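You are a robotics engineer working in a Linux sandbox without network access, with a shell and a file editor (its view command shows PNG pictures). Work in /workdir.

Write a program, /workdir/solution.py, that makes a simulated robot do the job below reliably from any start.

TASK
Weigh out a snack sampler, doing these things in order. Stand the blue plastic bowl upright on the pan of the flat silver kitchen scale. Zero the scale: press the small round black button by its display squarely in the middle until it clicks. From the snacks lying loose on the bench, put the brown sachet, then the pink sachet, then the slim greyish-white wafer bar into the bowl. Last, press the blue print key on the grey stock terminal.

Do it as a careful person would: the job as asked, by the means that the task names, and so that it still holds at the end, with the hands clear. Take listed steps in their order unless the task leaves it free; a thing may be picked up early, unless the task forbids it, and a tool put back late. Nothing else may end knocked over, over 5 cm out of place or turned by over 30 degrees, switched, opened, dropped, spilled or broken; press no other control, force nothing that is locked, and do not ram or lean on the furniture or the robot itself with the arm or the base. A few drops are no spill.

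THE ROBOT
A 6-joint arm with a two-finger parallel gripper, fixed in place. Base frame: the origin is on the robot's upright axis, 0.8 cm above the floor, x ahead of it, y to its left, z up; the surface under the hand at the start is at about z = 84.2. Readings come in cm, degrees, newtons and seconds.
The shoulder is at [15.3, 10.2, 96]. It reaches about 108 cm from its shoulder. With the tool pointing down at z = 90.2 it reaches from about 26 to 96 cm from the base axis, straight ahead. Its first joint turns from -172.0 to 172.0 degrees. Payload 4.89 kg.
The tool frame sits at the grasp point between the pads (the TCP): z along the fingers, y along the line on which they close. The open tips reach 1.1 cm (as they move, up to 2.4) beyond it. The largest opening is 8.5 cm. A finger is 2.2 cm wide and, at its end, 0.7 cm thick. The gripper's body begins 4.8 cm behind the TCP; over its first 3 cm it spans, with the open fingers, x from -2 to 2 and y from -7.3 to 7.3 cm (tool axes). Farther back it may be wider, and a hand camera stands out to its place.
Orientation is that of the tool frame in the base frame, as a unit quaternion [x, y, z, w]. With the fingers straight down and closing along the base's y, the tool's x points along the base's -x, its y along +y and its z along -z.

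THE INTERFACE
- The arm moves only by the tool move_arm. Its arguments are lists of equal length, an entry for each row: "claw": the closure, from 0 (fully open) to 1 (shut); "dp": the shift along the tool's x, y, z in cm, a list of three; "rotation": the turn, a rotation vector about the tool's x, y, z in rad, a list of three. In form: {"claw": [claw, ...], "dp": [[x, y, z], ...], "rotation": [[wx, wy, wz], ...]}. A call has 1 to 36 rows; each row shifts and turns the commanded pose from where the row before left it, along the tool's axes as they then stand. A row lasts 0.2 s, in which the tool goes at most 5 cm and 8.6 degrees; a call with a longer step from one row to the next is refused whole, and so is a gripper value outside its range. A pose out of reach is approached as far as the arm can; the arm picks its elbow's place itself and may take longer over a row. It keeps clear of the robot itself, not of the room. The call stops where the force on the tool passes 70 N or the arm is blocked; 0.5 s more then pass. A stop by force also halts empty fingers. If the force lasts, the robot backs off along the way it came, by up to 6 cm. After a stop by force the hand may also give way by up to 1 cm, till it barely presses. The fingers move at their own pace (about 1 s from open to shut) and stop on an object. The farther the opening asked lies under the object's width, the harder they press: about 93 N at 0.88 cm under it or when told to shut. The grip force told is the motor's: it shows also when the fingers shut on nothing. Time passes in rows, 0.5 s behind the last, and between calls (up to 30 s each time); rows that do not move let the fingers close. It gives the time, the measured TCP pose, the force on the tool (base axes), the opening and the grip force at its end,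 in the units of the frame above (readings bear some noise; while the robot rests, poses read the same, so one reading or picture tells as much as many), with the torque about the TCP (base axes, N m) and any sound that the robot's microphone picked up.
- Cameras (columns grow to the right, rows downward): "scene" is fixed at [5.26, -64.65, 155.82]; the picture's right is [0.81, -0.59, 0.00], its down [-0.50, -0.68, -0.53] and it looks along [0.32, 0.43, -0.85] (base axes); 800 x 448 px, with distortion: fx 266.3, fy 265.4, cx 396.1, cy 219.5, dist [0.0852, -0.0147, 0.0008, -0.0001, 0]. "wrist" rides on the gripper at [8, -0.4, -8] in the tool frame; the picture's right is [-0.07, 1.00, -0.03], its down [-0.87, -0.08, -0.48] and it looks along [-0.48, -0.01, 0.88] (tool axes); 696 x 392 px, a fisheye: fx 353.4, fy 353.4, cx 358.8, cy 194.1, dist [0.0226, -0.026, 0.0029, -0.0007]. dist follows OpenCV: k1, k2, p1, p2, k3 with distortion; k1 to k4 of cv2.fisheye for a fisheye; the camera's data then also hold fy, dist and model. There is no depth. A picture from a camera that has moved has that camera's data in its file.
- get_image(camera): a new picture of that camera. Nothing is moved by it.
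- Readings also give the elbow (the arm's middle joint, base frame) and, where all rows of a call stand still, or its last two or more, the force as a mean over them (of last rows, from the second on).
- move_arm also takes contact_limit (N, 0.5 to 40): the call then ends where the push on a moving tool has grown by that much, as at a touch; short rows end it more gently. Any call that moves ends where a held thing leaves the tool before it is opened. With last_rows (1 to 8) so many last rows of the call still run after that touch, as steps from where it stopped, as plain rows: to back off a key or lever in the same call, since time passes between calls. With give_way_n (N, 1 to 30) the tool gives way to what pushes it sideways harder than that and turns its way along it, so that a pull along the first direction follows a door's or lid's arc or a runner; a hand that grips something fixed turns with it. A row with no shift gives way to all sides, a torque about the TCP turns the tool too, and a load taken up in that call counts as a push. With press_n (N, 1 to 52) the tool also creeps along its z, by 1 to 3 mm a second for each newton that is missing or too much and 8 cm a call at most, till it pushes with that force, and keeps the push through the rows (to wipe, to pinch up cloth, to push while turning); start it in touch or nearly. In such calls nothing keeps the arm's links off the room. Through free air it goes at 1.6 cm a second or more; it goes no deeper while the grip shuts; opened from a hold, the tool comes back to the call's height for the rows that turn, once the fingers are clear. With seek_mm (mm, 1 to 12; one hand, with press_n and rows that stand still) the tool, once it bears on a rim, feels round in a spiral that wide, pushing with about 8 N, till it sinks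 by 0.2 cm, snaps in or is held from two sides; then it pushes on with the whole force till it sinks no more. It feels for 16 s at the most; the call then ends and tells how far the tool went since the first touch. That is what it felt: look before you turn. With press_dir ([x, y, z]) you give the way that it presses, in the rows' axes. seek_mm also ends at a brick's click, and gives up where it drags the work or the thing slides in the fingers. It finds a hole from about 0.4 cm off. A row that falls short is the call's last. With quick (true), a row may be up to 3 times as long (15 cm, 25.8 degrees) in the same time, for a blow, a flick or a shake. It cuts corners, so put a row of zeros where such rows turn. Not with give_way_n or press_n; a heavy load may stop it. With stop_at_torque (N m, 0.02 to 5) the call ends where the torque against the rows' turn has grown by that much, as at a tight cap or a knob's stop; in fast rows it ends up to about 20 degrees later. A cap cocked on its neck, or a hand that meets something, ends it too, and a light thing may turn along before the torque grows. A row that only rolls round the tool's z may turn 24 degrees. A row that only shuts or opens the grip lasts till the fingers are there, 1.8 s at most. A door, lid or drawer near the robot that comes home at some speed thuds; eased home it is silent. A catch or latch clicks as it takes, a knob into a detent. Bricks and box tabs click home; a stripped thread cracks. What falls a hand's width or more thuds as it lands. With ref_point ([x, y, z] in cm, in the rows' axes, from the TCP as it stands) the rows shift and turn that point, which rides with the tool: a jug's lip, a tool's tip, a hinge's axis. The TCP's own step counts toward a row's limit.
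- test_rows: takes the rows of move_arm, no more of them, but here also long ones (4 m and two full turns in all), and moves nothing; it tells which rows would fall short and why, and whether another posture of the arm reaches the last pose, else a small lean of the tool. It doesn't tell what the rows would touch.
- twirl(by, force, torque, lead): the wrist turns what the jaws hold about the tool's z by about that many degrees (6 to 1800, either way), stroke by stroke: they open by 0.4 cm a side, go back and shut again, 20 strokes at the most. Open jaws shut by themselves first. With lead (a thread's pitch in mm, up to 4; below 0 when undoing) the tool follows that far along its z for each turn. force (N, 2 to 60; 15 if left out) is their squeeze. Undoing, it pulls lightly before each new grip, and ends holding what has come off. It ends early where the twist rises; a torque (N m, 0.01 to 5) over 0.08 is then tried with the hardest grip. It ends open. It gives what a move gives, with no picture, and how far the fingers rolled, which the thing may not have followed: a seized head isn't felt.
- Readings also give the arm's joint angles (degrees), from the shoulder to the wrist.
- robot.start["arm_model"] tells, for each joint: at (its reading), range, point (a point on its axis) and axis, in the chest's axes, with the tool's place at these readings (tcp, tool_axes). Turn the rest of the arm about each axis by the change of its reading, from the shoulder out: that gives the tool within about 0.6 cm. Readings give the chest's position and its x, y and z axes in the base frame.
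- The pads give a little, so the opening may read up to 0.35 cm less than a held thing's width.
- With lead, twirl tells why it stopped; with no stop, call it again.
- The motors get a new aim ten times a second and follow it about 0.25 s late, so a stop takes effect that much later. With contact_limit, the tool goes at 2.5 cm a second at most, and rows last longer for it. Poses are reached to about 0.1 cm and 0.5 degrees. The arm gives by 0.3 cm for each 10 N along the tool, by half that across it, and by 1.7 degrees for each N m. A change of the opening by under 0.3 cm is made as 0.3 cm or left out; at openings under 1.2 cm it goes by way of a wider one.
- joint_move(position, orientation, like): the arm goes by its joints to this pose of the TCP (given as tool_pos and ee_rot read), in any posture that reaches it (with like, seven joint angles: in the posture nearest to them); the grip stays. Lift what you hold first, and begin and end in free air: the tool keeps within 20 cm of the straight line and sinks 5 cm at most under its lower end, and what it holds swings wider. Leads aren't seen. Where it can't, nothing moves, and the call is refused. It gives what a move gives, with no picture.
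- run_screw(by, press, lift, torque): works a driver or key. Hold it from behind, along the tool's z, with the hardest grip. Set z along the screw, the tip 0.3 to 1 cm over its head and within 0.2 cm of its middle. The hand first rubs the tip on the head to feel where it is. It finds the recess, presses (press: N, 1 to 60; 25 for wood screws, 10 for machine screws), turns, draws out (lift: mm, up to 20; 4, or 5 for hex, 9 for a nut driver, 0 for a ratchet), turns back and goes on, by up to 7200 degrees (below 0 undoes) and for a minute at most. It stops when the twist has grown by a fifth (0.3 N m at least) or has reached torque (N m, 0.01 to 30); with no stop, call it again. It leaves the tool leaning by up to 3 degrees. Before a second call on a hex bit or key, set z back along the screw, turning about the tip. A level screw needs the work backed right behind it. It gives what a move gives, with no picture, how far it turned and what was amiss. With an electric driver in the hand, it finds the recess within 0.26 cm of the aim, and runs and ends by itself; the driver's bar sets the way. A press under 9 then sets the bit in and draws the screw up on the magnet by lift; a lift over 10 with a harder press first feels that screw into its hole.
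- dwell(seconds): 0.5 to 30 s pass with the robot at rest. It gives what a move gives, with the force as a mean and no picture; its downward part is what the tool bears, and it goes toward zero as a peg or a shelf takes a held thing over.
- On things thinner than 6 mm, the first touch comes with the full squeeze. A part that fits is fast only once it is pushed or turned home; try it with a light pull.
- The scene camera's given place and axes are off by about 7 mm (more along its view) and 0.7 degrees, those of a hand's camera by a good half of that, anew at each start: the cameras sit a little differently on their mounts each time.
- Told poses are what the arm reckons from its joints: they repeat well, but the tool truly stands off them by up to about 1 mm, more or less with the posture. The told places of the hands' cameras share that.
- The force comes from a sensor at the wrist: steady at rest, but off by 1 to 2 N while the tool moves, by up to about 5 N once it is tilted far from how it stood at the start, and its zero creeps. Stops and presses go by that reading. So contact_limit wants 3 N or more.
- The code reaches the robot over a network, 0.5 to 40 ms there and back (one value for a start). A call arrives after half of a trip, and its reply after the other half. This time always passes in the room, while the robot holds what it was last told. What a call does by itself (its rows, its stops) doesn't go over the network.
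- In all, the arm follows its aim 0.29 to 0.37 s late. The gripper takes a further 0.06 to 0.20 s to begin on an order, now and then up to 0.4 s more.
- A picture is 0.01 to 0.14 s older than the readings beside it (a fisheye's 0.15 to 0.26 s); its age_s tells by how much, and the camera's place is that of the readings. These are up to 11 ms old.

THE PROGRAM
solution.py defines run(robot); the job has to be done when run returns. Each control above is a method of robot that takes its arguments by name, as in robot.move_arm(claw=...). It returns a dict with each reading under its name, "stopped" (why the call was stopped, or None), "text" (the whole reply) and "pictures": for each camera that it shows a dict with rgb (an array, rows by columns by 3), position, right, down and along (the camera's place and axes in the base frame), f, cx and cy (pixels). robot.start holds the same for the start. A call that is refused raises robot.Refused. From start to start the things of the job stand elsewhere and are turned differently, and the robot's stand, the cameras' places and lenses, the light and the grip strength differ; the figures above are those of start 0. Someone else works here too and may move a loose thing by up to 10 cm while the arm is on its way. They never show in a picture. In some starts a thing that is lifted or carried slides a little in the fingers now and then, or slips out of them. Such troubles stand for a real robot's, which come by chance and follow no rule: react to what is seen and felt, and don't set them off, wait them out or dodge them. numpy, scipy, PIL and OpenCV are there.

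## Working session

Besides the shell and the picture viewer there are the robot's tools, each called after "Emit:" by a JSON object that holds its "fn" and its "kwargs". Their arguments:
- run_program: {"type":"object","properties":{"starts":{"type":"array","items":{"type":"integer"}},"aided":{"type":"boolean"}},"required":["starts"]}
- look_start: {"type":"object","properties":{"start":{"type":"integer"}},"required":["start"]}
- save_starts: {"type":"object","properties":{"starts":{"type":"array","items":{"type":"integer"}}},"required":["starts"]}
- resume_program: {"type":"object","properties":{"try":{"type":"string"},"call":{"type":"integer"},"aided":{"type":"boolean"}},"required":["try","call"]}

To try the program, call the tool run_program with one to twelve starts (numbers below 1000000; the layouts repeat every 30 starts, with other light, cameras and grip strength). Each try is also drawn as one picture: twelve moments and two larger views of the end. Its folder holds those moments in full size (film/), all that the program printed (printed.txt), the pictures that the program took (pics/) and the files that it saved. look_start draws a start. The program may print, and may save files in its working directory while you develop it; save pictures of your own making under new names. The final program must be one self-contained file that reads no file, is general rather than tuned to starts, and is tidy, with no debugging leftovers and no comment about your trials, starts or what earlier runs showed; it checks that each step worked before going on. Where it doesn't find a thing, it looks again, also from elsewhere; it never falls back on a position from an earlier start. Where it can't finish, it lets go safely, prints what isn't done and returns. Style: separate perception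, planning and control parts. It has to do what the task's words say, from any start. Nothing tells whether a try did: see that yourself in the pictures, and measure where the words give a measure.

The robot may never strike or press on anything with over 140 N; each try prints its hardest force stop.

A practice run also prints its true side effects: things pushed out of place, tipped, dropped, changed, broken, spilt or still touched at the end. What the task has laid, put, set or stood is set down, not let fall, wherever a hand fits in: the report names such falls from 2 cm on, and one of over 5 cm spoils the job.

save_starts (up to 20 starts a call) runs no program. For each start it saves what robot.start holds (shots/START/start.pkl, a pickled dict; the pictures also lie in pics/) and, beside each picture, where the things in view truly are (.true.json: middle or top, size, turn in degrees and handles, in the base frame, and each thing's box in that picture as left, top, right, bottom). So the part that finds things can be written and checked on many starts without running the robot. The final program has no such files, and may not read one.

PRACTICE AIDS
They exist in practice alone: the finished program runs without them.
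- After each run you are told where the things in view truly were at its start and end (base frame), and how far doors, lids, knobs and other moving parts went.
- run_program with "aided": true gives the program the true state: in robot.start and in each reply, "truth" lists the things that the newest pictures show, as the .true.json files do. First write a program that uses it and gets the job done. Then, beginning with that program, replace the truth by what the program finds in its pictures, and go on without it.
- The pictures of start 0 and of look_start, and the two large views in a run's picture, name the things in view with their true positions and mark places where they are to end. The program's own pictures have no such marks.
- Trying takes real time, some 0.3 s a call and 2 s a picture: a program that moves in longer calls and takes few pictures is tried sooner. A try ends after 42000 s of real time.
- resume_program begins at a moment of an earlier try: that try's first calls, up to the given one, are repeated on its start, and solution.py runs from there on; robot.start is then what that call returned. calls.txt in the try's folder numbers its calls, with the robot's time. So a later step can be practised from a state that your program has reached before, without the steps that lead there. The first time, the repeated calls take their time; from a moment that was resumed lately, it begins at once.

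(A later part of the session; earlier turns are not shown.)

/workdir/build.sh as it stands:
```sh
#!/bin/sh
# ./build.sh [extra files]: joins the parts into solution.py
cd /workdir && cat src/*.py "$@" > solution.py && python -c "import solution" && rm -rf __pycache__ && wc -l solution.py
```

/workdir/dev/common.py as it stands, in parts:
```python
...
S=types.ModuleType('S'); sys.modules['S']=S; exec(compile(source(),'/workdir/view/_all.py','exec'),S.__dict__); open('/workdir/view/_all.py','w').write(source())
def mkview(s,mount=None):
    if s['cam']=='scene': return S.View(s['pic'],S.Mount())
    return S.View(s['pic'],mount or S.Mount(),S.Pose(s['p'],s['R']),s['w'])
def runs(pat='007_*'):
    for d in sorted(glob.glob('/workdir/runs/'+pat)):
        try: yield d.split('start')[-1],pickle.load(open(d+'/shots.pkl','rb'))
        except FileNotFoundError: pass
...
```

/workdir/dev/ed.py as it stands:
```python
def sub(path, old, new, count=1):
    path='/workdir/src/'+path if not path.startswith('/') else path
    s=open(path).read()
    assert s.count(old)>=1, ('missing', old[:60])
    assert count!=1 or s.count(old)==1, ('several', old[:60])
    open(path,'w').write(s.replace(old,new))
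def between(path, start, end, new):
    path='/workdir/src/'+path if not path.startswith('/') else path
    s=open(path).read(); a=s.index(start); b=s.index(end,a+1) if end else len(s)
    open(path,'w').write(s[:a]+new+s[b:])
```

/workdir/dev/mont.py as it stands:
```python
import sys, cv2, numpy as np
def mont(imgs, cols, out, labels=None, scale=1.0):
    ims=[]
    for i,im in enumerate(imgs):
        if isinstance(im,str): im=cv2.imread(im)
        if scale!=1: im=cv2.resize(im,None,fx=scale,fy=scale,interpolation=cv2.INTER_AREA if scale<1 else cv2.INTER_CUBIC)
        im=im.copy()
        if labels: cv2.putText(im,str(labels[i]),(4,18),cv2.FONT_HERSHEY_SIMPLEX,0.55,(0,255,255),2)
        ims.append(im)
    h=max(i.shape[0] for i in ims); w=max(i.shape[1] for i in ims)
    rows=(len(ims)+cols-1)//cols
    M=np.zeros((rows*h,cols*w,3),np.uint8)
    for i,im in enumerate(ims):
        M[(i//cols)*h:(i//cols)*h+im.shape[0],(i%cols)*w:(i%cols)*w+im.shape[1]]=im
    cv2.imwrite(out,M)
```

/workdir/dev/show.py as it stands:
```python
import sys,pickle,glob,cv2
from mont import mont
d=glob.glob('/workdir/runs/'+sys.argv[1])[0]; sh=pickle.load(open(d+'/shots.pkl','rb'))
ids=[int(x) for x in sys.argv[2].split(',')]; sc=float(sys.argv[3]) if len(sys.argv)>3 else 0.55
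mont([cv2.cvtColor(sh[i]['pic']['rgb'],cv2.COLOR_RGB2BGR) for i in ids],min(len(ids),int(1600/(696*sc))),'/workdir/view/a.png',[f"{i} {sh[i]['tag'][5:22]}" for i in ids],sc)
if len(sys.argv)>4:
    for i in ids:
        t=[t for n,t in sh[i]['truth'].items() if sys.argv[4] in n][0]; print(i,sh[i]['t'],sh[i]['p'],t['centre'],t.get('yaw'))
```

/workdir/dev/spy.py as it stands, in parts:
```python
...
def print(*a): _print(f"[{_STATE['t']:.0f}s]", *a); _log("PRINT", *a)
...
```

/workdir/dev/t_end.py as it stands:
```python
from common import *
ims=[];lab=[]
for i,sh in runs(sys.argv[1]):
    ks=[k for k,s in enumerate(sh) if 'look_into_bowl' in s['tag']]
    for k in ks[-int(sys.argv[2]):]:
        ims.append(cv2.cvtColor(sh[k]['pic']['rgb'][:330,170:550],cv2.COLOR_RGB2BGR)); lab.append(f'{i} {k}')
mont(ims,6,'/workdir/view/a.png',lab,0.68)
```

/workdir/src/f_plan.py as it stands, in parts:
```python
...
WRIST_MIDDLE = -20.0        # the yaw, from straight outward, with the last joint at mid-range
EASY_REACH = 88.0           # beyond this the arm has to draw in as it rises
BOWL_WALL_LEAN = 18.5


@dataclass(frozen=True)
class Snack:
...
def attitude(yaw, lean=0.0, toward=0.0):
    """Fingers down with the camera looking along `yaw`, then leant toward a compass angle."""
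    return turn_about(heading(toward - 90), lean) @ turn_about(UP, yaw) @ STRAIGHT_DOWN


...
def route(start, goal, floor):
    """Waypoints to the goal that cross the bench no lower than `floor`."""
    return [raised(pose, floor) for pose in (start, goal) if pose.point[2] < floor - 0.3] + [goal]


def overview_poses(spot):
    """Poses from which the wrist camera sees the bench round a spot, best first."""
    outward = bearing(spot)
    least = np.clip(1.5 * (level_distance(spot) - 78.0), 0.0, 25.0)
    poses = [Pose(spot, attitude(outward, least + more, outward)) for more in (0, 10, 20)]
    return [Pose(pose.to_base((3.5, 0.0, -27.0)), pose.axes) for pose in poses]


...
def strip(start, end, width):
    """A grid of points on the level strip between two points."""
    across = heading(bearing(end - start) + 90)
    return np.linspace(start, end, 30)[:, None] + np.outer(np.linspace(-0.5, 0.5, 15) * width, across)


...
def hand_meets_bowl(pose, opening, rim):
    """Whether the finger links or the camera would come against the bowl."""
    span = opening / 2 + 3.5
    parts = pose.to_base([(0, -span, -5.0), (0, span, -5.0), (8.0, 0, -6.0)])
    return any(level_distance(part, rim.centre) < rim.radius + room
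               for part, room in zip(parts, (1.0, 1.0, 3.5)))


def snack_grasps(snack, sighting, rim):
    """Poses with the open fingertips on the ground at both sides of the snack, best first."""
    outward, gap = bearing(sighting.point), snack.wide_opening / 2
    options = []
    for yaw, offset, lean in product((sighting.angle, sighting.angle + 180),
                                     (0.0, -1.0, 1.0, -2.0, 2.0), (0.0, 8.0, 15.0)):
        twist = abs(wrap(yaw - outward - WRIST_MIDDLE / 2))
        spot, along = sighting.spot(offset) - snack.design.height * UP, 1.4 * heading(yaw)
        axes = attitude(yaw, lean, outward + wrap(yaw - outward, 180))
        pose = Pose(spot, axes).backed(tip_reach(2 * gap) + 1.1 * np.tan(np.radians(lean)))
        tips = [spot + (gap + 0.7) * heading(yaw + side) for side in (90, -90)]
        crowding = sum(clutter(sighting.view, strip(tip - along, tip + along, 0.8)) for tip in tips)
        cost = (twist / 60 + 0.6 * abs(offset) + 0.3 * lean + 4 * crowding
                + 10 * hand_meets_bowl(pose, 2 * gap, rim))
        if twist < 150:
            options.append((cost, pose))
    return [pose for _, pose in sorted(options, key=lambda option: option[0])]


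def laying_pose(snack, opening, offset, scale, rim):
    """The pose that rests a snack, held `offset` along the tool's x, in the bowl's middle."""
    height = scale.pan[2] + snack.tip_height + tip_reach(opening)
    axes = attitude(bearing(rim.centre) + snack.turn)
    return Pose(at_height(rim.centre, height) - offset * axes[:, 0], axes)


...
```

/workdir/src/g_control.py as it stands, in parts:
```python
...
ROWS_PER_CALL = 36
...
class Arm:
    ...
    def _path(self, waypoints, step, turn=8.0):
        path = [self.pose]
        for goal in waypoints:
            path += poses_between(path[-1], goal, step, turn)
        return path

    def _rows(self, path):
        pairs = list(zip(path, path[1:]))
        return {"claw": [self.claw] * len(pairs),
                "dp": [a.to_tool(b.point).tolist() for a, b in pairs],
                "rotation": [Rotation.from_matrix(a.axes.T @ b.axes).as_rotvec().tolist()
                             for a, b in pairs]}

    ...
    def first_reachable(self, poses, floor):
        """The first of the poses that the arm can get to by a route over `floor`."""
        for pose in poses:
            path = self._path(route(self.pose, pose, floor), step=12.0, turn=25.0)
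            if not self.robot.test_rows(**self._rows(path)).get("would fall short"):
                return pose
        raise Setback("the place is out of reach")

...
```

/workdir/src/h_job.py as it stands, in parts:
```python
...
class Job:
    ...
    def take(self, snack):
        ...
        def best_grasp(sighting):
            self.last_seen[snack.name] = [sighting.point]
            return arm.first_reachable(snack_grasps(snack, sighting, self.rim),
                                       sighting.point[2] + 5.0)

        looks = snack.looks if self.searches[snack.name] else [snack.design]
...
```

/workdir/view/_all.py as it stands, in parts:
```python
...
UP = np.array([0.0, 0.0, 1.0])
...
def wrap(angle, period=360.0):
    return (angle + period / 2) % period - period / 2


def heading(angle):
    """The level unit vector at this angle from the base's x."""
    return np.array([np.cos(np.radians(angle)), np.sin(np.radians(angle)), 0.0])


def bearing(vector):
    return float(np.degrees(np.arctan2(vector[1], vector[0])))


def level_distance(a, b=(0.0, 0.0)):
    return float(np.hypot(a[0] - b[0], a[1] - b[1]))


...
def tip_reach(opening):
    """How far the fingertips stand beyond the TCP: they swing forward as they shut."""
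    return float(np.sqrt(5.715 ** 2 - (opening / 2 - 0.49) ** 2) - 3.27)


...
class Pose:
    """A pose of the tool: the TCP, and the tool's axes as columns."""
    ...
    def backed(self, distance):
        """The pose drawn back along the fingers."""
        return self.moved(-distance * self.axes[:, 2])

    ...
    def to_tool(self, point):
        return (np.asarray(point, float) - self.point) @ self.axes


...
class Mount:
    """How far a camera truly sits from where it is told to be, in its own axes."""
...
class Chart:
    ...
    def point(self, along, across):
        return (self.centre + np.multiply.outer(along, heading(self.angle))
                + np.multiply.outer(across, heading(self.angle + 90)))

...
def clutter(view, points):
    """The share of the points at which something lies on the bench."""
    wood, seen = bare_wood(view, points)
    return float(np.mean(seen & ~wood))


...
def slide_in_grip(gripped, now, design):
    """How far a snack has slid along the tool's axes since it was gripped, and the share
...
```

```bash
cd /workdir/dev && cat > /tmp/ed1.py <<'E'
from ed import *
sub('f_plan.py','''    poses = [Pose(spot, attitude(outward, least + more, outward)) for more in (0, 10, 20)]
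''','''    leans = ((least, 0), (least + 10, 0), (least + 20, 0), (20, -90), (20, 90))
    poses = [Pose(spot, attitude(outward, lean, outward + toward)) for lean, toward in leans]
''')
between('f_plan.py','def snack_grasps','def laying_pose','''def snack_grasps(snack, sighting, rim):
    """Poses with the open fingertips on the ground at both sides of the snack, best first.

    The hand leans only along the snack, so that both tips stay equally low."""
    outward, gap = bearing(sighting.point), snack.wide_opening / 2
    options = []
    for yaw, offset in product((sighting.angle, sighting.angle + 180), GRASP_OFFSETS):
        twist = abs(wrap(yaw - outward - WRIST_MIDDLE / 2))
        if twist > 150:
            continue
        spot, along = sighting.spot(offset) - snack.design.height * UP, 1.4 * heading(yaw)
        tips = [spot + (gap + 0.7) * heading(yaw + side) for side in (90, -90)]
        crowding = sum(clutter(sighting.view, strip(tip - along, tip + along, 0.8)) for tip in tips)
        for lean in GRASP_LEANS:
            pose = Pose(spot, attitude(yaw, lean, yaw))
            pose = pose.backed(tip_reach(2 * gap) + 1.1 * np.tan(np.radians(abs(lean))))
            options.append((twist / 60 + 0.6 * abs(offset) + 0.3 * abs(lean) + 4 * crowding
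                            + 10 * hand_meets_bowl(pose, 2 * gap, rim), pose))
    return [pose for _, pose in sorted(options, key=lambda option: option[0])]


''')
sub('f_plan.py','''BOWL_WALL_LEAN = 18.5
''','''BOWL_WALL_LEAN = 18.5
GRASP_OFFSETS = (0.0, -1.0, 1.0, -2.0, 2.0)     # along a snack, from its middle
GRASP_LEANS = (0, 8, -8, 15, -15, -22, -30)     # a lean over 0 brings the camera lower
''')
sub('g_control.py','''            path = self._path(route(self.pose, pose, floor), step=12.0, turn=25.0)
            if not self.robot.test_rows(**self._rows(path)).get("would fall short"):
''','''            path = self._path(route(self.pose, pose, floor), step=4.5)
            picks = np.linspace(0, len(path) - 1, min(len(path), ROWS_PER_CALL + 1))
            rows = self._rows([path[round(pick)] for pick in picks])
            if not self.robot.test_rows(**rows).get("would fall short"):
''')
sub('h_job.py','''            return arm.first_reachable(snack_grasps(snack, sighting, self.rim),
                                       sighting.point[2] + 5.0)
''','''            return arm.first_reachable(snack_grasps(snack, sighting, self.rim), lookout.floor)
''')
E
PYTHONPATH=. python /tmp/ed1.py && cd .. && ./build.sh dev/spy.py
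```

```text
1398 solution.py
```

Emit:
{"fn": "run_program", "kwargs": {"starts": [114,24,38,12], "aided": true}}

```text
start 114: the program ran to its end; ended at 253 s after 215 calls; force stops 0; side effects: none; picture: runs/025_start114/film.png
truly, at the start (base frame, cm): plastic bowl middle [43.1, -21.2, 88.8], turned 149.0 degrees; kitchen scale pan top [32.2, -43.5, 87.6], turned -141.0 degrees; kitchen scale tare button middle [21.4, -38.9, 87.7], slid to -0.0 (shut 0.0, open 0.2); cocoa biscuit sachet middle [-0.5, -55.0, 86.6], turned -1.0 degrees; sugar cracker sachet middle [69.7, 6.2, 86.6], turned -134.0 degrees; coconut wafer bar middle [53.9, -5.0, 86.7], turned -90.0 degrees; print key middle [68.8, -53.5, 90.1], slid to -0.0 (shut 0.0, open 0.3); kitchen scale middle [31.1, -42.1, 86.7], turned -141.0 degrees; chocolate wafer box middle [20.5, -70.8, 87.4], turned -123.0 degrees
truly, at the end (base frame, cm): plastic bowl middle [32.4, -43.5, 90.6], turned 149.0 degrees; kitchen scale tare button middle [21.4, -38.9, 87.7], slid to -0.0 (shut 0.0, open 0.2); cocoa biscuit sachet middle [32.2, -43.7, 89.7]; sugar cracker sachet middle [32.3, -43.5, 91.0]; coconut wafer bar middle [32.4, -43.6, 92.6]; print key middle [68.8, -53.5, 90.1], slid to -0.0 (shut 0.0, open 0.3); plus key middle [73.2, -54.9, 90.1], slid to -0.0 (shut 0.0, open 0.3); save key middle [72.4, -50.3, 90.1], slid to -0.0 (shut 0.0, open 0.3); minus key middle [76.9, -51.6, 90.1], slid to -0.0 (shut 0.0, open 0.3); terminal mode slider middle [76.1, -59.2, 90.5], slid to 0.0 (shut 0.0, open 1.6); clear key middle [76.0, -47.1, 90.1], slid to -0.0 (shut 0.0, open 0.3); stock terminal middle [75.6, -58.2, 91.5], turned -138.0 degrees; terminal power switch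 middle [81.3, -54.5, 90.5], slid to 1.6 (shut 0.0, open 1.6); checked cloth middle [58.9, -43.2, 87.8], its own corners [[64.3, -52.3, 86.1], [52.7, -51.3, 86.1], [50.8, -33.3, 86.1], [70.1, -45.3, 90.2]], 36% lying open; foot charging pin middle [57.5, -64.6, 87.7], slid to -0.0 (shut 0.0, open 0.3); printer lid middle [91.3, -51.3, 95.4], turned to -0.0 degrees (shut 0.0, open 105.0)
truly, parts that move: kitchen scale tare button slides from 0 (shut) to 2 (open) mm: -0 at the start, -0 to 1.6 on the way, -0 at the end; print key slides from 0 (shut) to 3 (open) mm: -0 at the start, -0 to 3 on the way, -0 at the end; scanner trigger slides from 0 (shut) to 4 (open) mm: -0 at the start, -0 to -0 on the way, -0 at the end; save key slides from 0 (shut) to 3 (open) mm: -0 at the start, -0 to -0 on the way, -0 at the end; clear key slides from 0 (shut) to 3 (open) mm: -0 at the start, -0 to -0 on the way, -0 at the end; plus key slides from 0 (shut) to 3 (open) mm: -0 at the start, -0 to -0 on the way, -0 at the end; top bench drawer slides from 0 (shut) to 495 (open) mm: 0 at the start, 0 to 0 on the way, 0 at the end; second bench drawer slides from 0 (shut) to 495 (open) mm: 0 at the start, 0 to 0 on the way, 0 at the end
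[253s] All steps are done.

start 24: the program ran to its end; ended at 253 s after 211 calls; force stops 0; side effects: none; picture: runs/025_start24/film.png
truly, at the start (base frame, cm): plastic bowl middle [43.1, -21.2, 88.8], turned 149.0 degrees; kitchen scale pan top [32.2, -43.5, 87.6], turned -141.0 degrees; kitchen scale tare button middle [21.4, -38.9, 87.7], slid to -0.0 (shut 0.0, open 0.2); cocoa biscuit sachet middle [-0.5, -55.0, 86.6], turned -1.0 degrees; sugar cracker sachet middle [69.7, 6.2, 86.6], turned -134.0 degrees; coconut wafer bar middle [53.9, -5.0, 86.7], turned -90.0 degrees; print key middle [68.8, -53.5, 90.1], slid to -0.0 (shut 0.0, open 0.3)
truly, at the end (base frame, cm): plastic bowl middle [33.5, -43.2, 90.6], turned 142.0 degrees; sugar cracker sachet middle [33.3, -43.2, 91.0]; coconut wafer bar middle [33.1, -43.2, 92.5]; print key middle [68.8, -53.5, 90.1], slid to -0.0 (shut 0.0, open 0.3); plus key middle [73.2, -54.9, 90.1], slid to -0.0 (shut 0.0, open 0.3); save key middle [72.4, -50.3, 90.1], slid to -0.0 (shut 0.0, open 0.3); minus key middle [76.9, -51.6, 90.1], slid to -0.0 (shut 0.0, open 0.3); terminal mode slider middle [76.1, -59.2, 90.5], slid to 0.0 (shut 0.0, open 1.6); clear key middle [76.0, -47.1, 90.1], slid to -0.0 (shut 0.0, open 0.3); stock terminal middle [75.6, -58.2, 91.5], turned -138.0 degrees; terminal power switch middle [81.3, -54.5, 90.5], slid to 1.6 (shut 0.0, open 1.6); checked cloth middle [58.9, -43.2, 87.8], its own corners [[64.3, -52.3, 86.1], [52.7, -51.3, 86.1], [50.8, -33.3, 86.1], [70.1, -45.3, 90.2]], 36% lying open; printer lid middle [91.3, -51.3, 95.4], turned to -0.0 degrees (shut 0.0, open 105.0); stock terminal plug middle [86.4, -72.4, 102.8], turned -138.0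 degrees; stock terminal cord middle [81.5, -72.7, 89.4]; scanner trigger middle [40.6, -65.3, 89.1], slid to -0.0 (shut 0.0, open 0.4)
truly, parts that move: kitchen scale tare button slides from 0 (shut) to 2 (open) mm: -0 at the start, -0 to 1.5 on the way, -0 at the end; print key slides from 0 (shut) to 3 (open) mm: -0 at the start, -0 to 3 on the way, -0 at the end; scanner trigger slides from 0 (shut) to 4 (open) mm: -0 at the start, -0 to -0 on the way, -0 at the end; save key slides from 0 (shut) to 3 (open) mm: -0 at the start, -0 to -0 on the way, -0 at the end; clear key slides from 0 (shut) to 3 (open) mm: -0 at the start, -0 to -0 on the way, -0 at the end; plus key slides from 0 (shut) to 3 (open) mm: -0 at the start, -0 to -0 on the way, -0 at the end; top bench drawer slides from 0 (shut) to 495 (open) mm: 0 at the start, 0 to 0 on the way, 0 at the end; second bench drawer slides from 0 (shut) to 495 (open) mm: 0 at the start, 0 to 0 on the way, 0 at the end
[253s] All steps are done.

start 38: the program ran to its end; ended at 247 s after 200 calls; force stops 0; side effects: none; picture: runs/025_start38/film.png
truly, at the start (base frame, cm): plastic bowl middle [47.1, -19.7, 87.1], turned 83.0 degrees; kitchen scale pan top [33.3, -42.7, 85.8], turned -139.0 degrees; kitchen scale tare button middle [22.3, -38.5, 86.0], slid to -0.0 (shut 0.0, open 0.2); cocoa biscuit sachet middle [0.9, -52.9, 84.9], turned 163.0 degrees; sugar cracker sachet middle [77.0, 13.3, 84.9], turned 151.0 degrees; coconut wafer bar middle [59.4, -13.5, 84.9], turned -124.0 degrees; print key middle [69.9, -54.1, 88.4], slid to -0.0 (shut 0.0, open 0.3); kitchen scale middle [32.1, -41.4, 84.9], turned -139.0 degrees; scanner trigger middle [39.1, -70.9, 87.3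], slid to -0.0 (shut 0.0, open 0.4); barcode scanner middle [38.4, -69.0, 87.3], turned 176.0 degrees
truly, at the end (base frame, cm): plastic bowl middle [33.3, -42.6, 88.9], turned 85.0 degrees; kitchen scale tare button middle [22.3, -38.5, 86.0], slid to -0.0 (shut 0.0, open 0.2); cocoa biscuit sachet middle [33.0, -42.5, 88.0]; sugar cracker sachet middle [32.9, -42.6, 89.3]; coconut wafer bar middle [33.1, -42.6, 90.8]; print key middle [69.9, -54.1, 88.4], slid to -0.0 (shut 0.0, open 0.3); save key middle [73.5, -50.9, 88.4], slid to -0.0 (shut 0.0, open 0.3); plus key middle [74.2, -55.6, 88.4], slid to -0.0 (shut 0.0, open 0.3); minus key middle [78.0, -52.3, 88.4], slid to -0.0 (shut 0.0, open 0.3); terminal mode slider middle [77.0, -59.9, 88.8], slid to 0.0 (shut 0.0, open 1.6); clear key middle [77.1, -47.8, 88.4], slid to -0.0 (shut 0.0, open 0.3); stock terminal middle [76.5, -58.9, 89.8], turned -139.0 degrees; terminal power switch middle [82.3, -55.4, 88.8], slid to 1.6 (shut 0.0, open 1.6); checked cloth middle [60.1, -43.6, 86.1], its own corners [[65.4, -52.8, 84.3], [53.8, -51.6, 84.4], [52.2, -33.5, 84.3], [71.3, -45.9, 88.5]], 36% lying open; foot charging pin middle [58.3, -64.9, 86.0], slid to -0.0 (shut 0.0, open 0.3); printer lid middle [92.4, -52.4, 93.7], turned to -0.0 degrees (shut 0.0, open 105.0)
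truly, parts that move: kitchen scale tare button slides from 0 (shut) to 2 (open) mm: -0 at the start, -0 to 1.7 on the way, -0 at the end; print key slides from 0 (shut) to 3 (open) mm: -0 at the start, -0 to 1.9 on the way, -0 at the end; scanner trigger slides from 0 (shut) to 4 (open) mm: -0 at the start, -0 to -0 on the way, -0 at the end; save key slides from 0 (shut) to 3 (open) mm: -0 at the start, -0 to -0 on the way, -0 at the end; clear key slides from 0 (shut) to 3 (open) mm: -0 at the start, -0 to -0 on the way, -0 at the end; plus key slides from 0 (shut) to 3 (open) mm: -0 at the start, -0 to -0 on the way, -0 at the end; minus key slides from 0 (shut) to 3 (open) mm: -0 at the start, -0 to -0 on the way, -0 at the end; top bench drawer slides from 0 (shut) to 495 (open) mm: 0 at the start, 0 to 0 on the way, 0 at the end
[247s] All steps are done.

start 12: the program ran to its end; ended at 268 s after 206 calls; force stops 0; side effects: none; picture: runs/025_start12/film.png
truly, at the start (base frame, cm): plastic bowl middle [51.7, -22.1, 87.9], turned 34.0 degrees; kitchen scale pan top [38.2, -40.2, 86.7], turned -137.0 degrees; kitchen scale tare button middle [27.1, -36.4, 86.8], slid to -0.0 (shut 0.0, open 0.2); cocoa biscuit sachet middle [11.9, -46.9, 85.7], turned 23.0 degrees; sugar cracker sachet middle [95.7, 3.6, 85.7], turned 25.0 degrees; coconut wafer bar middle [63.5, -7.8, 85.8], turned 172.0 degrees; print key middle [75.8, -51.0, 89.2], slid to -0.0 (shut 0.0, open 0.3)
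truly, at the end (base frame, cm): plastic bowl middle [38.5, -40.1, 89.7], turned 33.0 degrees; kitchen scale pan top [38.2, -40.2, 86.7], turned -137.0 degrees; kitchen scale tare button middle [27.1, -36.4, 86.8], slid to -0.0 (shut 0.0, open 0.2); sugar cracker sachet middle [38.4, -40.0, 90.1]; coconut wafer bar middle [38.3, -40.2, 91.7]; print key middle [75.8, -51.0, 89.2], slid to -0.0 (shut 0.0, open 0.3); save key middle [79.3, -47.8, 89.2], slid to -0.0 (shut 0.0, open 0.3); plus key middle [80.2, -52.4, 89.2], slid to -0.0 (shut 0.0, open 0.3); minus key middle [83.9, -49.1, 89.2], slid to -0.0 (shut 0.0, open 0.3); clear key middle [82.9, -44.6, 89.2], slid to -0.0 (shut 0.0, open 0.3); terminal mode slider middle [83.1, -56.7, 89.6], slid to 0.0 (shut 0.0, open 1.6); stock terminal middle [82.5, -55.7, 90.6], turned -138.0 degrees; checked cloth middle [65.8, -40.7, 86.9], its own corners [[71.3, -49.8, 85.2], [59.7, -48.8, 85.2], [57.7, -30.7, 85.2], [77.1, -42.8, 89.3]], 36% lying open; terminal power switch middle [88.2, -52.0, 89.6], slid to 1.6 (shut 0.0, open 1.6); printer lid middle [98.2, -48.9, 94.5], turned to -0.0 degrees (shut 0.0, open 105.0); stock terminal plug middle [93.3, -69.9, 101.9], turned -138.0 degrees
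truly, parts that move: kitchen scale tare button slides from 0 (shut) to 2 (open) mm: -0 at the start, -0 to 1.3 on the way, -0 at the end; print key slides from 0 (shut) to 3 (open) mm: -0 at the start, -0 to 3 on the way, -0 at the end; scanner trigger slides from 0 (shut) to 4 (open) mm: -0 at the start, -0 to -0 on the way, -0 at the end; save key slides from 0 (shut) to 3 (open) mm: -0 at the start, -0 to -0 on the way, -0 at the end; clear key slides from 0 (shut) to 3 (open) mm: -0 at the start, -0 to -0 on the way, -0 at the end; plus key slides from 0 (shut) to 3 (open) mm: -0 at the start, -0 to -0 on the way, -0 at the end; minus key slides from 0 (shut) to 3 (open) mm: -0 at the start, -0 to -0 on the way, -0 at the end; top bench drawer slides from 0 (shut) to 495 (open) mm: 0 at the start, 0 to 0 on the way, 0 at the end
[46s] Setback while trying to stand the bowl on the scale: the bowl isn't where it stood
[268s] All steps are done.
```

```bash
cd /workdir && awk '/scan brown/{f=1} f' runs/025_start24/log.txt | grep -v " short " | cut -c1-190 | head -40; grep -c " short " runs/025_start*/log.txt; cd dev; python t_end.py '025_*' 4
```

```text
 102.8 #20  scan brown sachet (S3[ -0.49 -54.96  86.67] a90 s0.73 z1.00, S3[ -0.49 -60.21  86.67] a270 s0.33 z1.00)
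 102.8 #20  refine S3[ -0.42 -54.82  86.67] a88 s0.73 z0.99
 106.2 #21  scan brown sachet (S3[ -0.42 -54.82  86.67] a90 s0.72 z1.00)
 106.2 #21  refine S3[ -0.41 -54.77  86.67] a88 s0.72 z0.98
 112.6 #21  feel<take<put_in_bowl [ -0.4  -53.54  86.93] F [0.1, 0.5, 0.7] w 8.51 0.1  stopped in row 21: the force on the tool 
 116.7 #21  pinch<take<put_in_bowl [ -0.37 -53.42  88.01] F [-0.2, 0.2, -0.6] w 4.42 1.4   
 119.3 #22  move<carry<lay_in_bowl<put_in_bowl [ -0.37 -53.38  91.  ] F [-0.3, 0.2, -0.9] w 4.42 0.8   
 120.6 #22  move<carry<lay_in_bowl<put_in_bowl [ -0.36 -53.39  99.45] F [0.0, 0.2, -0.4] w 4.42 0.5   
 121.6 #23  slide_in_grip brown sachet ([-0.6  0.   1.5], 0.638)
 124.9 #23  move<carry<lay_in_bowl<put_in_bowl [ 31.36 -43.14  99.3 ] F [0.3, 0.1, 0.0] w 4.42 0.7   
 125.9 #24  slide_in_grip brown sachet ([-0.9  -0.25  1.  ], 0.337)
 131.2 #24  holds True 1.0
 131.2 #24  fit_ring (R[ 32.47 -43.36  93.39] r7.41 t0.0, 0.578)
 132.1 #24  move<carry<lay_in_bowl<put_in_bowl [ 31.35 -43.17  97.41] F [0.2, 0.5, -0.6] w 4.42 0.1   
 136.2 #24  feel<lay_in_bowl<put_in_bowl [ 31.33 -43.18  90.93] F [0.2, 0.3, 0.8] w 4.42 0.5   
 137.5 #24  grip<lay_in_bowl<put_in_bowl [ 31.33 -43.18  90.93] F [0.5, 0.3, 0.2] w 7.07 0.0   
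 143.2 #24  grip<look_into_bowl<lies_in_bowl<put_in_bowl [ 32.46 -43.36 105.38] F [-0.1, 0.5, 0.0] w 8.48 0.0   
 144.2 #25  fit_ring (R[ 32.58 -43.42  93.39] r7.41 t0.0, 1.000)
 144.2 #25  added_areas (68.040, 0.000)
 150.0 #26  scan pink sachet (S4[69.83  6.39 86.67] a320 s0.75 z1.00, S4[63.88 12.34 86.67] a310 s0.07 z1.00)
 150.0 #26  refine S4[69.68  6.2  86.67] a317 s0.75 z0.97
 154.0 #27  scan pink sachet (S4[69.68  6.2  86.67] a320 s0.69 z1.00)
 154.0 #27  refine S4[69.64  6.17 86.67] a316 s0.69 z0.96
 160.1 #27  feel<take<put_in_bowl [69.68  6.18 86.77] F [0.2, -0.5, 0.9] w 8.51 0.8  stopped in row 20: the force on the tool 
 164.0 #27  pinch<take<put_in_bowl [69.68  6.2  87.85] F [-0.5, -0.1, 0.0] w 4.64 1.3   
 166.6 #28  move<carry<lay_in_bowl<put_in_bowl [69.66  6.22 90.88] F [0.6, 0.2, -0.6] w 4.64 0.8   
 167.9 #28  move<carry<lay_in_bowl<put_in_bowl [69.62  6.21 99.42] F [-0.2, 0.6, -0.8] w 4.64 0.2   
 168.9 #29  slide_in_grip pink sachet ([-0.  0.  0.], 0.862)
 174.0 #29  move<carry<lay_in_bowl<put_in_bowl [ 32.63 -43.53  99.38] F [0.3, -0.2, -0.7] w 4.64 0.0   
 175.0 #30  slide_in_grip pink sachet ([-0.3   0.25  1.  ], 0.830)
 175.0 #30  fit_ring (R[ 32.52 -43.37  93.39] r7.40 t0.0, 0.622)
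 176.1 #30  move<carry<lay_in_bowl<put_in_bowl [ 32.57 -43.38  97.34] F [0.2, 0.2, -0.5] w 4.64 0.2   
 179.6 #30  feel<lay_in_bowl<put_in_bowl [ 32.47 -43.39  92.17] F [0.4, -0.1, 0.4] w 4.64 0.7   
 181.1 #30  grip<lay_in_bowl<put_in_bowl [ 32.47 -43.39  92.17] F [0.1, -0.2, -0.2] w 7.97 0.1   
 186.6 #30  grip<look_into_bowl<lies_in_bowl<put_in_bowl [ 32.54 -43.32 105.49] F [-0.3, 0.2, 0.0] w 8.51 0.1   
 187.6 #31  fit_ring (R[ 32.83 -43.34  93.39] r7.40 t0.0, 1.000)
 187.6 #31  added_areas (71.460, 0.000)
 193.1 #32  scan wafer bar (S3[54.18 -4.76 86.77] a0 s0.76 z1.00, S3[59.43 -4.76 86.77] a0 s0.30 z1.00)
 193.1 #32  refine S3[53.81 -4.9  86.77] a1 s0.76 z1.01
 196.3 #33  scan wafer bar (S3[54.11 -4.9  86.77] a0 s0.73 z1.00)
runs/025_start114/log.txt:18
runs/025_start12/log.txt:0
runs/025_start24/log.txt:18
runs/025_start38/log.txt:3
```

```bash
cd /workdir && cat dev/t_end.py dev/t_held.py
```

```text
from common import *
ims=[];lab=[]
for i,sh in runs(sys.argv[1]):
    ks=[k for k,s in enumerate(sh) if 'look_into_bowl' in s['tag']]
    for k in ks[-int(sys.argv[2]):]:
        ims.append(cv2.cvtColor(sh[k]['pic']['rgb'][:330,170:550],cv2.COLOR_RGB2BGR)); lab.append(f'{i} {k}')
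mont(ims,6,'/workdir/view/a.png',lab,0.68)
from common import *
import time
N=dict(brown=(S.BROWN_SACHET,'cocoa biscuit sachet'),pink=(S.PINK_SACHET,'sugar cracker sachet'),bar=(S.WAFER_BAR,'coconut wafer bar'))
for i,sh in runs(sys.argv[1]):
    V=lambda k: mkview(sh[k],S.Mount(*sh[k]['mount']))
    for k,s in enumerate(sh):
        if not s['tag'].startswith(('look<take')): continue
        T=s['truth']; n=min((n for n in N if N[n][1] in T),key=lambda n:S.level_distance(T[N[n][1]]['centre'],s['p'])); d=N[n][0]; g=V(k)
        o=[]; z0=T['kitchen scale pan']['top'][2]-1.8
        for j in (k+1,k+2):
            if j>=len(sh) or 'check_grip' not in sh[j]['tag']: continue
            v=V(j); rel=v.tool.to_tool(sh[j]['truth'][N[n][1]]['centre']); sl,li=S.slide_in_grip(g,v,d)
            o.append(f"{np.round(rel,1)} {li:.2f} {np.round(sl[[0,2]],1)}")
        print(i,k,f'{n:5s}','w %.1f tip %.2f'%(s['w'],s['p'][2]-z0-S.tip_reach(s['w'])),'cl %.2f'%S.clutter(g,S.grip_window(g,d)),np.round(g.tool.to_tool(T[N[n][1]]['centre']),1),' | '.join(o))
```

View /workdir/view/a.png

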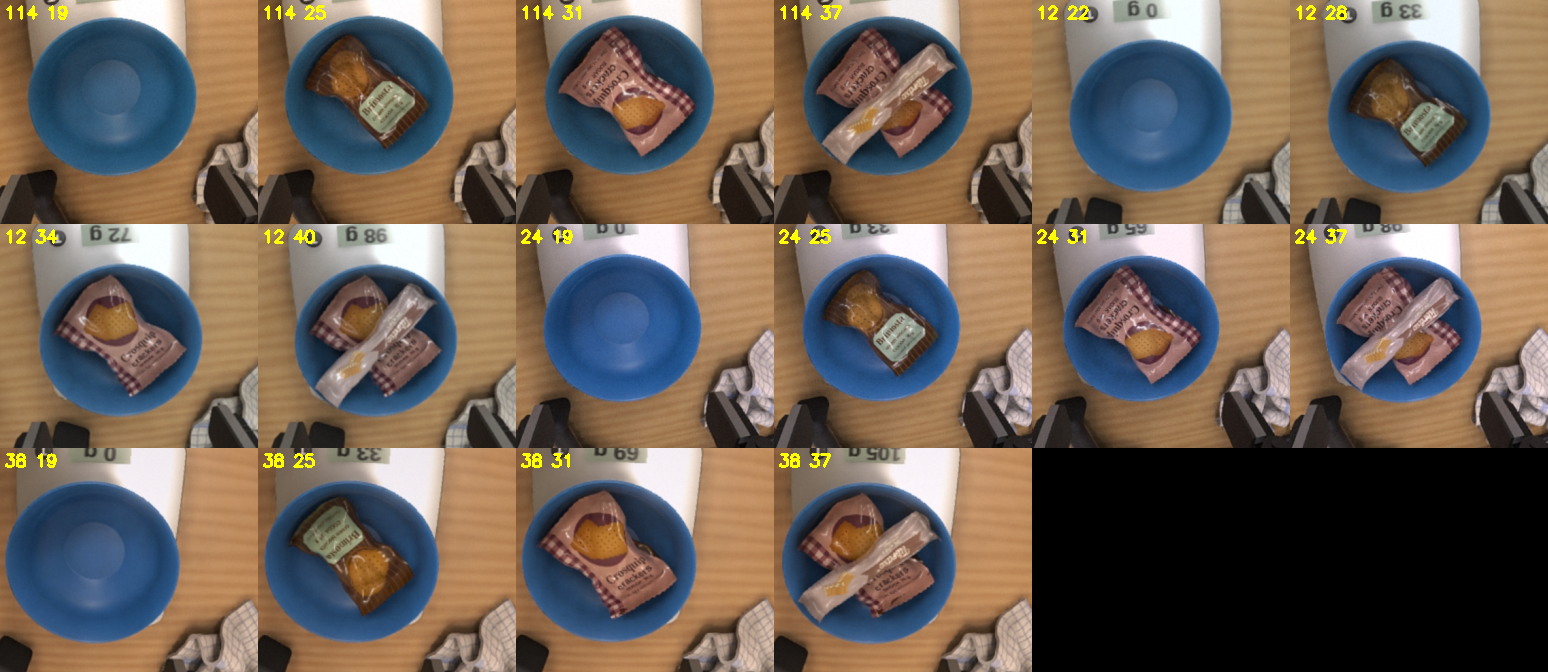

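```bash
cd /workdir && awk '/scan wafer/{f=1} f' runs/025_start24/log.txt | grep -v " short " | cut -c1-190 | head -24; cd dev; python t_held.py '025_*'
```

```text
 193.1 #32  scan wafer bar (S3[54.18 -4.76 86.77] a0 s0.76 z1.00, S3[59.43 -4.76 86.77] a0 s0.30 z1.00)
 193.1 #32  refine S3[53.81 -4.9  86.77] a1 s0.76 z1.01
 196.3 #33  scan wafer bar (S3[54.11 -4.9  86.77] a0 s0.73 z1.00)
 196.3 #33  refine S3[53.83 -4.92 86.77] a1 s0.73 z1.00
 198.0 #33  grip<take<put_in_bowl [53.66 -4.9  91.79] F [-0.1, -0.4, -0.1] w 4.83 0.0   
 203.6 #33  feel<take<put_in_bowl [53.87 -4.94 87.83] F [0.4, 0.4, 0.5] w 4.83 0.2  stopped in row 20: the force on the tool 
 212.1 #33  pinch<take<put_in_bowl [53.89 -4.91 88.14] F [-0.3, -0.3, 0.1] w 1.47 0.7   
 214.7 #34  move<carry<lay_in_bowl<put_in_bowl [53.87 -4.9  91.14] F [-0.2, -0.2, -0.6] w 1.47 0.9   
 215.9 #34  move<carry<lay_in_bowl<put_in_bowl [53.88 -4.9  99.37] F [-0.2, 0.6, -0.9] w 1.47 0.4   
 217.0 #35  slide_in_grip wafer bar ([-0.  0.  0.], 0.946)
 220.8 #35  move<carry<lay_in_bowl<put_in_bowl [ 32.93 -43.5   99.56] F [-0.6, 0.2, -1.3] w 1.47 0.1   
 221.8 #36  slide_in_grip wafer bar ([-0.    0.25  0.  ], 0.839)
 221.8 #36  fit_ring (R[ 32.8  -43.34  93.39] r7.40 t0.0, 0.633)
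 222.8 #36  move<carry<lay_in_bowl<put_in_bowl [ 32.85 -43.38  97.37] F [0.1, 0.2, 0.0] w 1.47 1.0   
 225.1 #36  feel<lay_in_bowl<put_in_bowl [ 32.76 -43.37  94.3 ] F [-0.1, -0.1, -0.6] w 1.47 0.4   
 226.2 #36  grip<lay_in_bowl<put_in_bowl [ 32.77 -43.37  94.3 ] F [0.0, -0.2, -0.2] w 3.07 0.1   
 232.3 #36  grip<look_into_bowl<lies_in_bowl<put_in_bowl [ 32.78 -43.33 105.39] F [0.3, 0.3, -0.4] w 8.51 0.0   
 233.3 #37  fit_ring (R[ 33.56 -43.2   93.39] r7.41 t0.0, 1.000)
 233.3 #37  added_areas (35.235, 0.000)
 238.5 #38  scan print key (S4[ 68.55 -53.15  90.32] a40 s0.69 z1.00, S4[ 72.75 -55.95  90.32] a70 s0.16 z1.00)
 238.5 #38  refine S4[ 68.63 -53.36  90.32] a42 s0.69 z1.00
 241.8 #39  scan print key (S4[ 68.63 -53.36  90.32] a40 s0.65 z1.00)
 241.8 #39  refine S4[ 68.69 -53.42  90.32] a42 s0.65 z0.99
 244.2 #39  grip<press<press_print [ 68.67 -53.37  99.33] F [0.2, 0.1, -0.2] w 0.0 37.6   
114 22 brown w 6.8 tip 0.09 cl 0.82 [-1.2  0.   1.3] [-1.  -0.1  2.8] 0.39 [-0.   1.5] | [-1.1 -0.1  2.8] 0.26 [-0.3  1. ]
114 28 pink  w 4.7 tip -0.07 cl 0.91 [ 0.1 -0.   1.4] [ 0.1 -0.   1.6] 0.85 [-0.  0.] | [0.2 0.1 1.5] 0.83 [-0.  0.]
114 34 bar   w 1.6 tip -0.08 cl 0.87 [0.  0.1 1.7] [0.1 0.  2. ] 0.95 [-0.   0.5] | [ 0.1 -0.1  2.1] 0.77 [-0.  0.]
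12 25 brown w 4.4 tip -0.00 cl 0.79 [-0.1 -0.   1.6] [-0.1 -0.1  1.6] 0.67 [-0.  0.] | [-0.1 -0.1  1.7] 0.44 [-0.3  0.5]
12 31 pink  w 4.7 tip -0.04 cl 0.90 [0.2 0.  1.3] [0.3 0.  1.5] 0.73 [-0.  0.] | [0.2 0.  1.5] 0.67 [-0.   0.5]
12 37 bar   w 1.5 tip -0.05 cl 0.86 [ 0.1 -0.2  1.7] [ 0.  -0.3  2. ] 0.94 [-0.   0.5] | [-0.  -0.3  2.1] 0.92 [-0.3  1.5]
24 22 brown w 4.4 tip 0.04 cl 0.71 [-1.3 -0.1  1.8] [-1.2 -0.1  2.1] 0.64 [-0.6  1.5] | [-1.1 -0.1  2.2] 0.34 [-0.9  1. ]
24 28 pink  w 4.6 tip -0.08 cl 0.91 [-0.  -0.1  1.4] [ 0.  -0.   1.6] 0.86 [-0.  0.] | [ 0.  -0.   1.7] 0.83 [-0.3  1. ]
24 34 bar   w 1.5 tip -0.10 cl 0.86 [ 0.  -0.1  1.6] [ 0.  -0.1  1.9] 0.95 [-0.  0.] | [ 0.1 -0.1  2.1] 0.84 [-0.  0.]
38 22 brown w 4.3 tip 0.04 cl 0.71 [-0.9 -0.   1.4] [-0.9  0.1  1.7] 0.81 [-0.  0.] | [-0.8  0.1  1.8] 0.43 [-0.3  0.5]
38 28 pink  w 4.6 tip 0.09 cl 0.87 [0.3 0.1 1.4] [0.2 0.1 1.7] 0.54 [-0.   0.5] | [0.3 0.  1.7] 0.70 [-0.   0.5]
38 34 bar   w 1.4 tip 0.01 cl 0.83 [-0.1 -0.1  1.7] [-0.1 -0.1  2. ] 0.97 [0.3 0. ] | [-0.  -0.2  2.1] 0.90 [-0.3  1. ]
```

```bash
cd /workdir && awk '/scan brown/{f=1} f' runs/025_start114/log.txt | grep -v " short " | cut -c1-190 | head -20; grep -n "" runs/025_start114/calls.txt | sed -n '108,128p' | cut -c1-260; cd dev; python show.py 025_start114 21,22,23,24 0.55
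```

```text
 103.6 #20  scan brown sachet (S3[ -0.39 -54.83  86.7 ] a90 s0.68 z1.00, S3[ -0.74 -60.43  86.7 ] a270 s0.32 z1.00)
 103.6 #20  refine S3[ -0.49 -54.9   86.7 ] a88 s0.68 z1.01
 108.1 #21  scan brown sachet (S3[ -0.49 -55.2   86.7 ] a90 s0.69 z1.00)
 108.1 #21  refine S3[ -0.5  -54.96  86.7 ] a88 s0.69 z1.03
 114.4 #21  feel<take<put_in_bowl [ -0.5  -53.75  86.97] F [0.9, -0.7, 0.4] w 8.53 0.2  stopped in row 19: the force on the tool 
 115.9 #21  pinch<take<put_in_bowl [ -0.47 -53.64  87.54] F [0.2, -0.9, -0.2] w 6.8 0.4  stopped in row 5: the held thing left th 
 118.5 #22  move<carry<lay_in_bowl<put_in_bowl [ -0.45 -53.62  90.54] F [0.8, -0.1, -0.5] w 4.39 0.8   
 119.8 #22  move<carry<lay_in_bowl<put_in_bowl [ -0.46 -53.62  99.46] F [0.7, -0.5, -1.1] w 4.39 0.2   
 120.8 #23  slide_in_grip brown sachet ([-0.   -0.25  1.5 ], 0.387)
 126.2 #23  holds True 0.2
 129.2 #23  move<carry<lay_in_bowl<put_in_bowl [ 31.11 -43.42  99.34] F [0.4, -0.3, -0.8] w 4.39 0.5   
 130.3 #24  slide_in_grip brown sachet ([-0.3   0.25  1.  ], 0.257)
 135.6 #24  holds True 0.1
 135.6 #24  fit_ring (R[ 32.39 -43.65  93.45] r7.71 t0.0, 0.544)
 136.5 #24  move<carry<lay_in_bowl<put_in_bowl [ 31.31 -43.45  97.47] F [0.7, -0.5, -0.3] w 4.39 0.4   
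 140.6 #24  feel<lay_in_bowl<put_in_bowl [ 31.12 -43.47  91.04] F [0.8, -0.9, 1.1] w 4.45 0.7   
 142.1 #24  grip<lay_in_bowl<put_in_bowl [ 31.13 -43.47  91.04] F [0.8, -1.1, 0.3] w 7.11 0.2   
 148.0 #24  grip<look_into_bowl<lies_in_bowl<put_in_bowl [ 32.35 -43.68 105.42] F [0.4, -0.2, -0.6] w 8.53 0.1   
 149.1 #25  fit_ring (R[ 32.31 -43.68  93.45] r7.63 t0.0, 1.000)
 149.1 #25  added_areas (71.752, 0.000)
108:108 108.8 s test_rows
109:109 108.8 s test_rows
110:110 108.9 s test_rows
111:111 110.0 s move_arm
112:112 114.4 s move_arm
113:113 115.9 s move_arm
114:114 116.9 s dwell
115:115 116.9 s get_image
116:116 118.5 s move_arm
117:117 119.8 s move_arm
118:118 120.8 s dwell
119:119 120.8 s get_image
120:120 122.0 s dwell
121:121 123.0 s dwell
122:122 124.1 s dwell
123:123 125.1 s dwell
124:124 126.2 s dwell
125:125 129.2 s move_arm
126:126 130.3 s dwell
127:127 130.3 s get_image
128:128 131.5 s dwell
```

View /workdir/view/a.png

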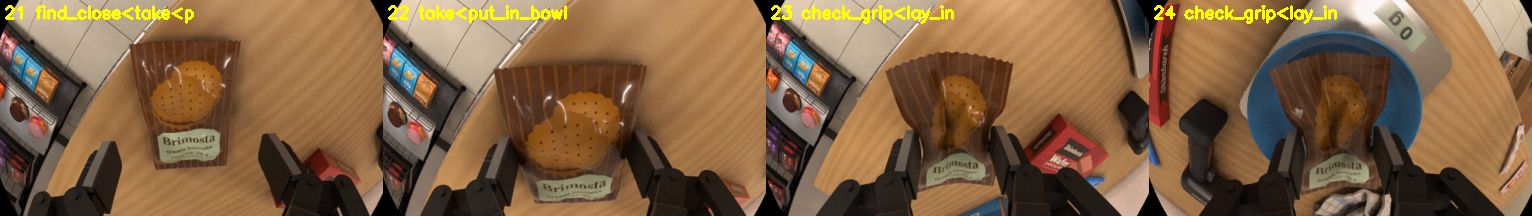

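```bash
cd /workdir/dev && cat > t_held2.py <<'E'
from common import *
N=dict(brown=(S.BROWN_SACHET,'cocoa biscuit sachet'),pink=(S.PINK_SACHET,'sugar cracker sachet'),bar=(S.WAFER_BAR,'coconut wafer bar'))
out=[]
for pat in ('015_*','016_*','021_*','025_*'):
  for i,sh in runs(pat):
    V=lambda k: mkview(sh[k],S.Mount(*sh[k]['mount']))
    for k,s in enumerate(sh):
        if not s['tag'].startswith(('look<take')): continue
        T=s['truth']; n=min((n for n in N if N[n][1] in T),key=lambda n:S.level_distance(T[N[n][1]]['centre'],s['p']))
        for j in (k+1,k+2,k+3,k-1):
            if j>=len(sh): continue
            tag=sh[j]['tag']
            if j!=k-1 and 'check_grip' not in tag and 'look_into' not in tag: continue
            rel=V(j).tool.to_tool(sh[j]['truth'][N[n][1]]['centre'])
            held='check_grip' in tag and np.linalg.norm(rel)<4.5
            strip=lambda s:{a:b for a,b in s.items() if a!='truth'}
            out.append((i,k,j,n,held,strip(s),strip(sh[j])))
pickle.dump(out,open('/tmp/held.pkl','wb')); print(len(out))
for n in N:
  for h in (True,False):
    v=[(S.slide_in_grip(mkview(a,S.Mount(*a['mount'])),mkview(b,S.Mount(*b['mount'])),N[n][0])[1],j-k) for i,k,j,m,held,a,b in out if m==n and held==h]
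    for d in (1,2,3,-1):
        x=[a for a,b in v if b==d]
        if x: print(n,h,d,np.sort(x).round(2))
E
python t_held2.py; cat ../runs/0{15,16,21,25}*/log.txt | grep "carry<lay" | grep -v stopped | awk '{for(i=1;i<=NF;i++) if($i=="w") print $(i+1), $(i+2)}' | python -c "
import sys,numpy as np
a=np.loadtxt(sys.stdin)
for m in (a[:,0]<2,(a[:,0]>2)&(a[:,0]<4.5),a[:,0]>4.5): print(m.sum(),a[m,1].mean().round(2),a[m,1].std().round(2))"
```

```text
263
brown True 1 [0.39 0.55 0.57 0.59 0.6  0.62 0.63 0.64 0.64 0.66 0.67 0.69 0.71 0.73 0.73 0.73 0.75 0.81 0.81 0.85 0.87 0.9 ]
brown True 2 [0.26 0.34 0.34 0.37 0.41 0.42 0.43 0.43 0.43 0.44 0.45 0.46 0.57 0.58 0.6  0.66 0.73 0.74 0.84]
brown False 2 [0.   0.02 0.13]
brown False 3 [0.01 0.04 0.05 0.06 0.06 0.06 0.06 0.06 0.07 0.07 0.07 0.08 0.08 0.09 0.09 0.09 0.1  0.12 0.13 0.14 0.15 0.15]
brown False -1 [0.44 0.44 0.49 0.49 0.51 0.53 0.53 0.54 0.54 0.54 0.55 0.58 0.58 0.59 0.59 0.63 0.63 0.64 0.64 0.65 0.67 0.67]
pink True 1 [0.54 0.56 0.58 0.61 0.62 0.62 0.7  0.73 0.75 0.76 0.79 0.8  0.83 0.85 0.86 0.87 0.87 0.89 0.91 0.94 0.94]
pink True 2 [0.48 0.53 0.55 0.59 0.6  0.63 0.63 0.67 0.68 0.7  0.7  0.78 0.78 0.79 0.79 0.8  0.83 0.83 0.86]
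pink False 1 [0.32]
pink False 2 [0.03 0.16 0.19]
pink False 3 [0.02 0.08 0.09 0.11 0.11 0.11 0.12 0.12 0.13 0.13 0.13 0.14 0.2  0.21 0.22 0.23 0.24 0.24 0.26 0.26 0.28]
pink False -1 [0.31 0.38 0.39 0.47 0.5  0.51 0.54 0.55 0.58 0.62 0.62 0.64 0.75 0.75 0.78 0.79 0.79 0.81 0.81 0.82 0.84 0.84]
bar True 1 [0.82 0.86 0.89 0.9  0.91 0.93 0.94 0.94 0.94 0.94 0.95 0.95 0.95 0.95 0.96 0.96 0.96 0.96 0.96 0.97 0.97 0.98]
bar True 2 [0.67 0.74 0.75 0.77 0.78 0.78 0.81 0.81 0.82 0.83 0.83 0.84 0.85 0.86 0.89 0.9  0.9  0.91 0.92 0.92]
bar False 2 [0.07 0.1 ]
bar False 3 [0.09 0.16 0.18 0.19 0.2  0.21 0.21 0.22 0.23 0.24 0.27 0.27 0.29 0.29 0.3  0.31 0.35 0.35 0.37 0.37 0.39 0.48]
bar False -1 [0.76 0.77 0.8  0.8  0.83 0.84 0.84 0.85 0.86 0.86 0.89 0.89 0.89 0.89 0.9  0.9  0.9  0.92 0.92 0.93 0.95 0.95]
86 0.57 0.31
91 0.61 0.33
78 0.76 0.39
```

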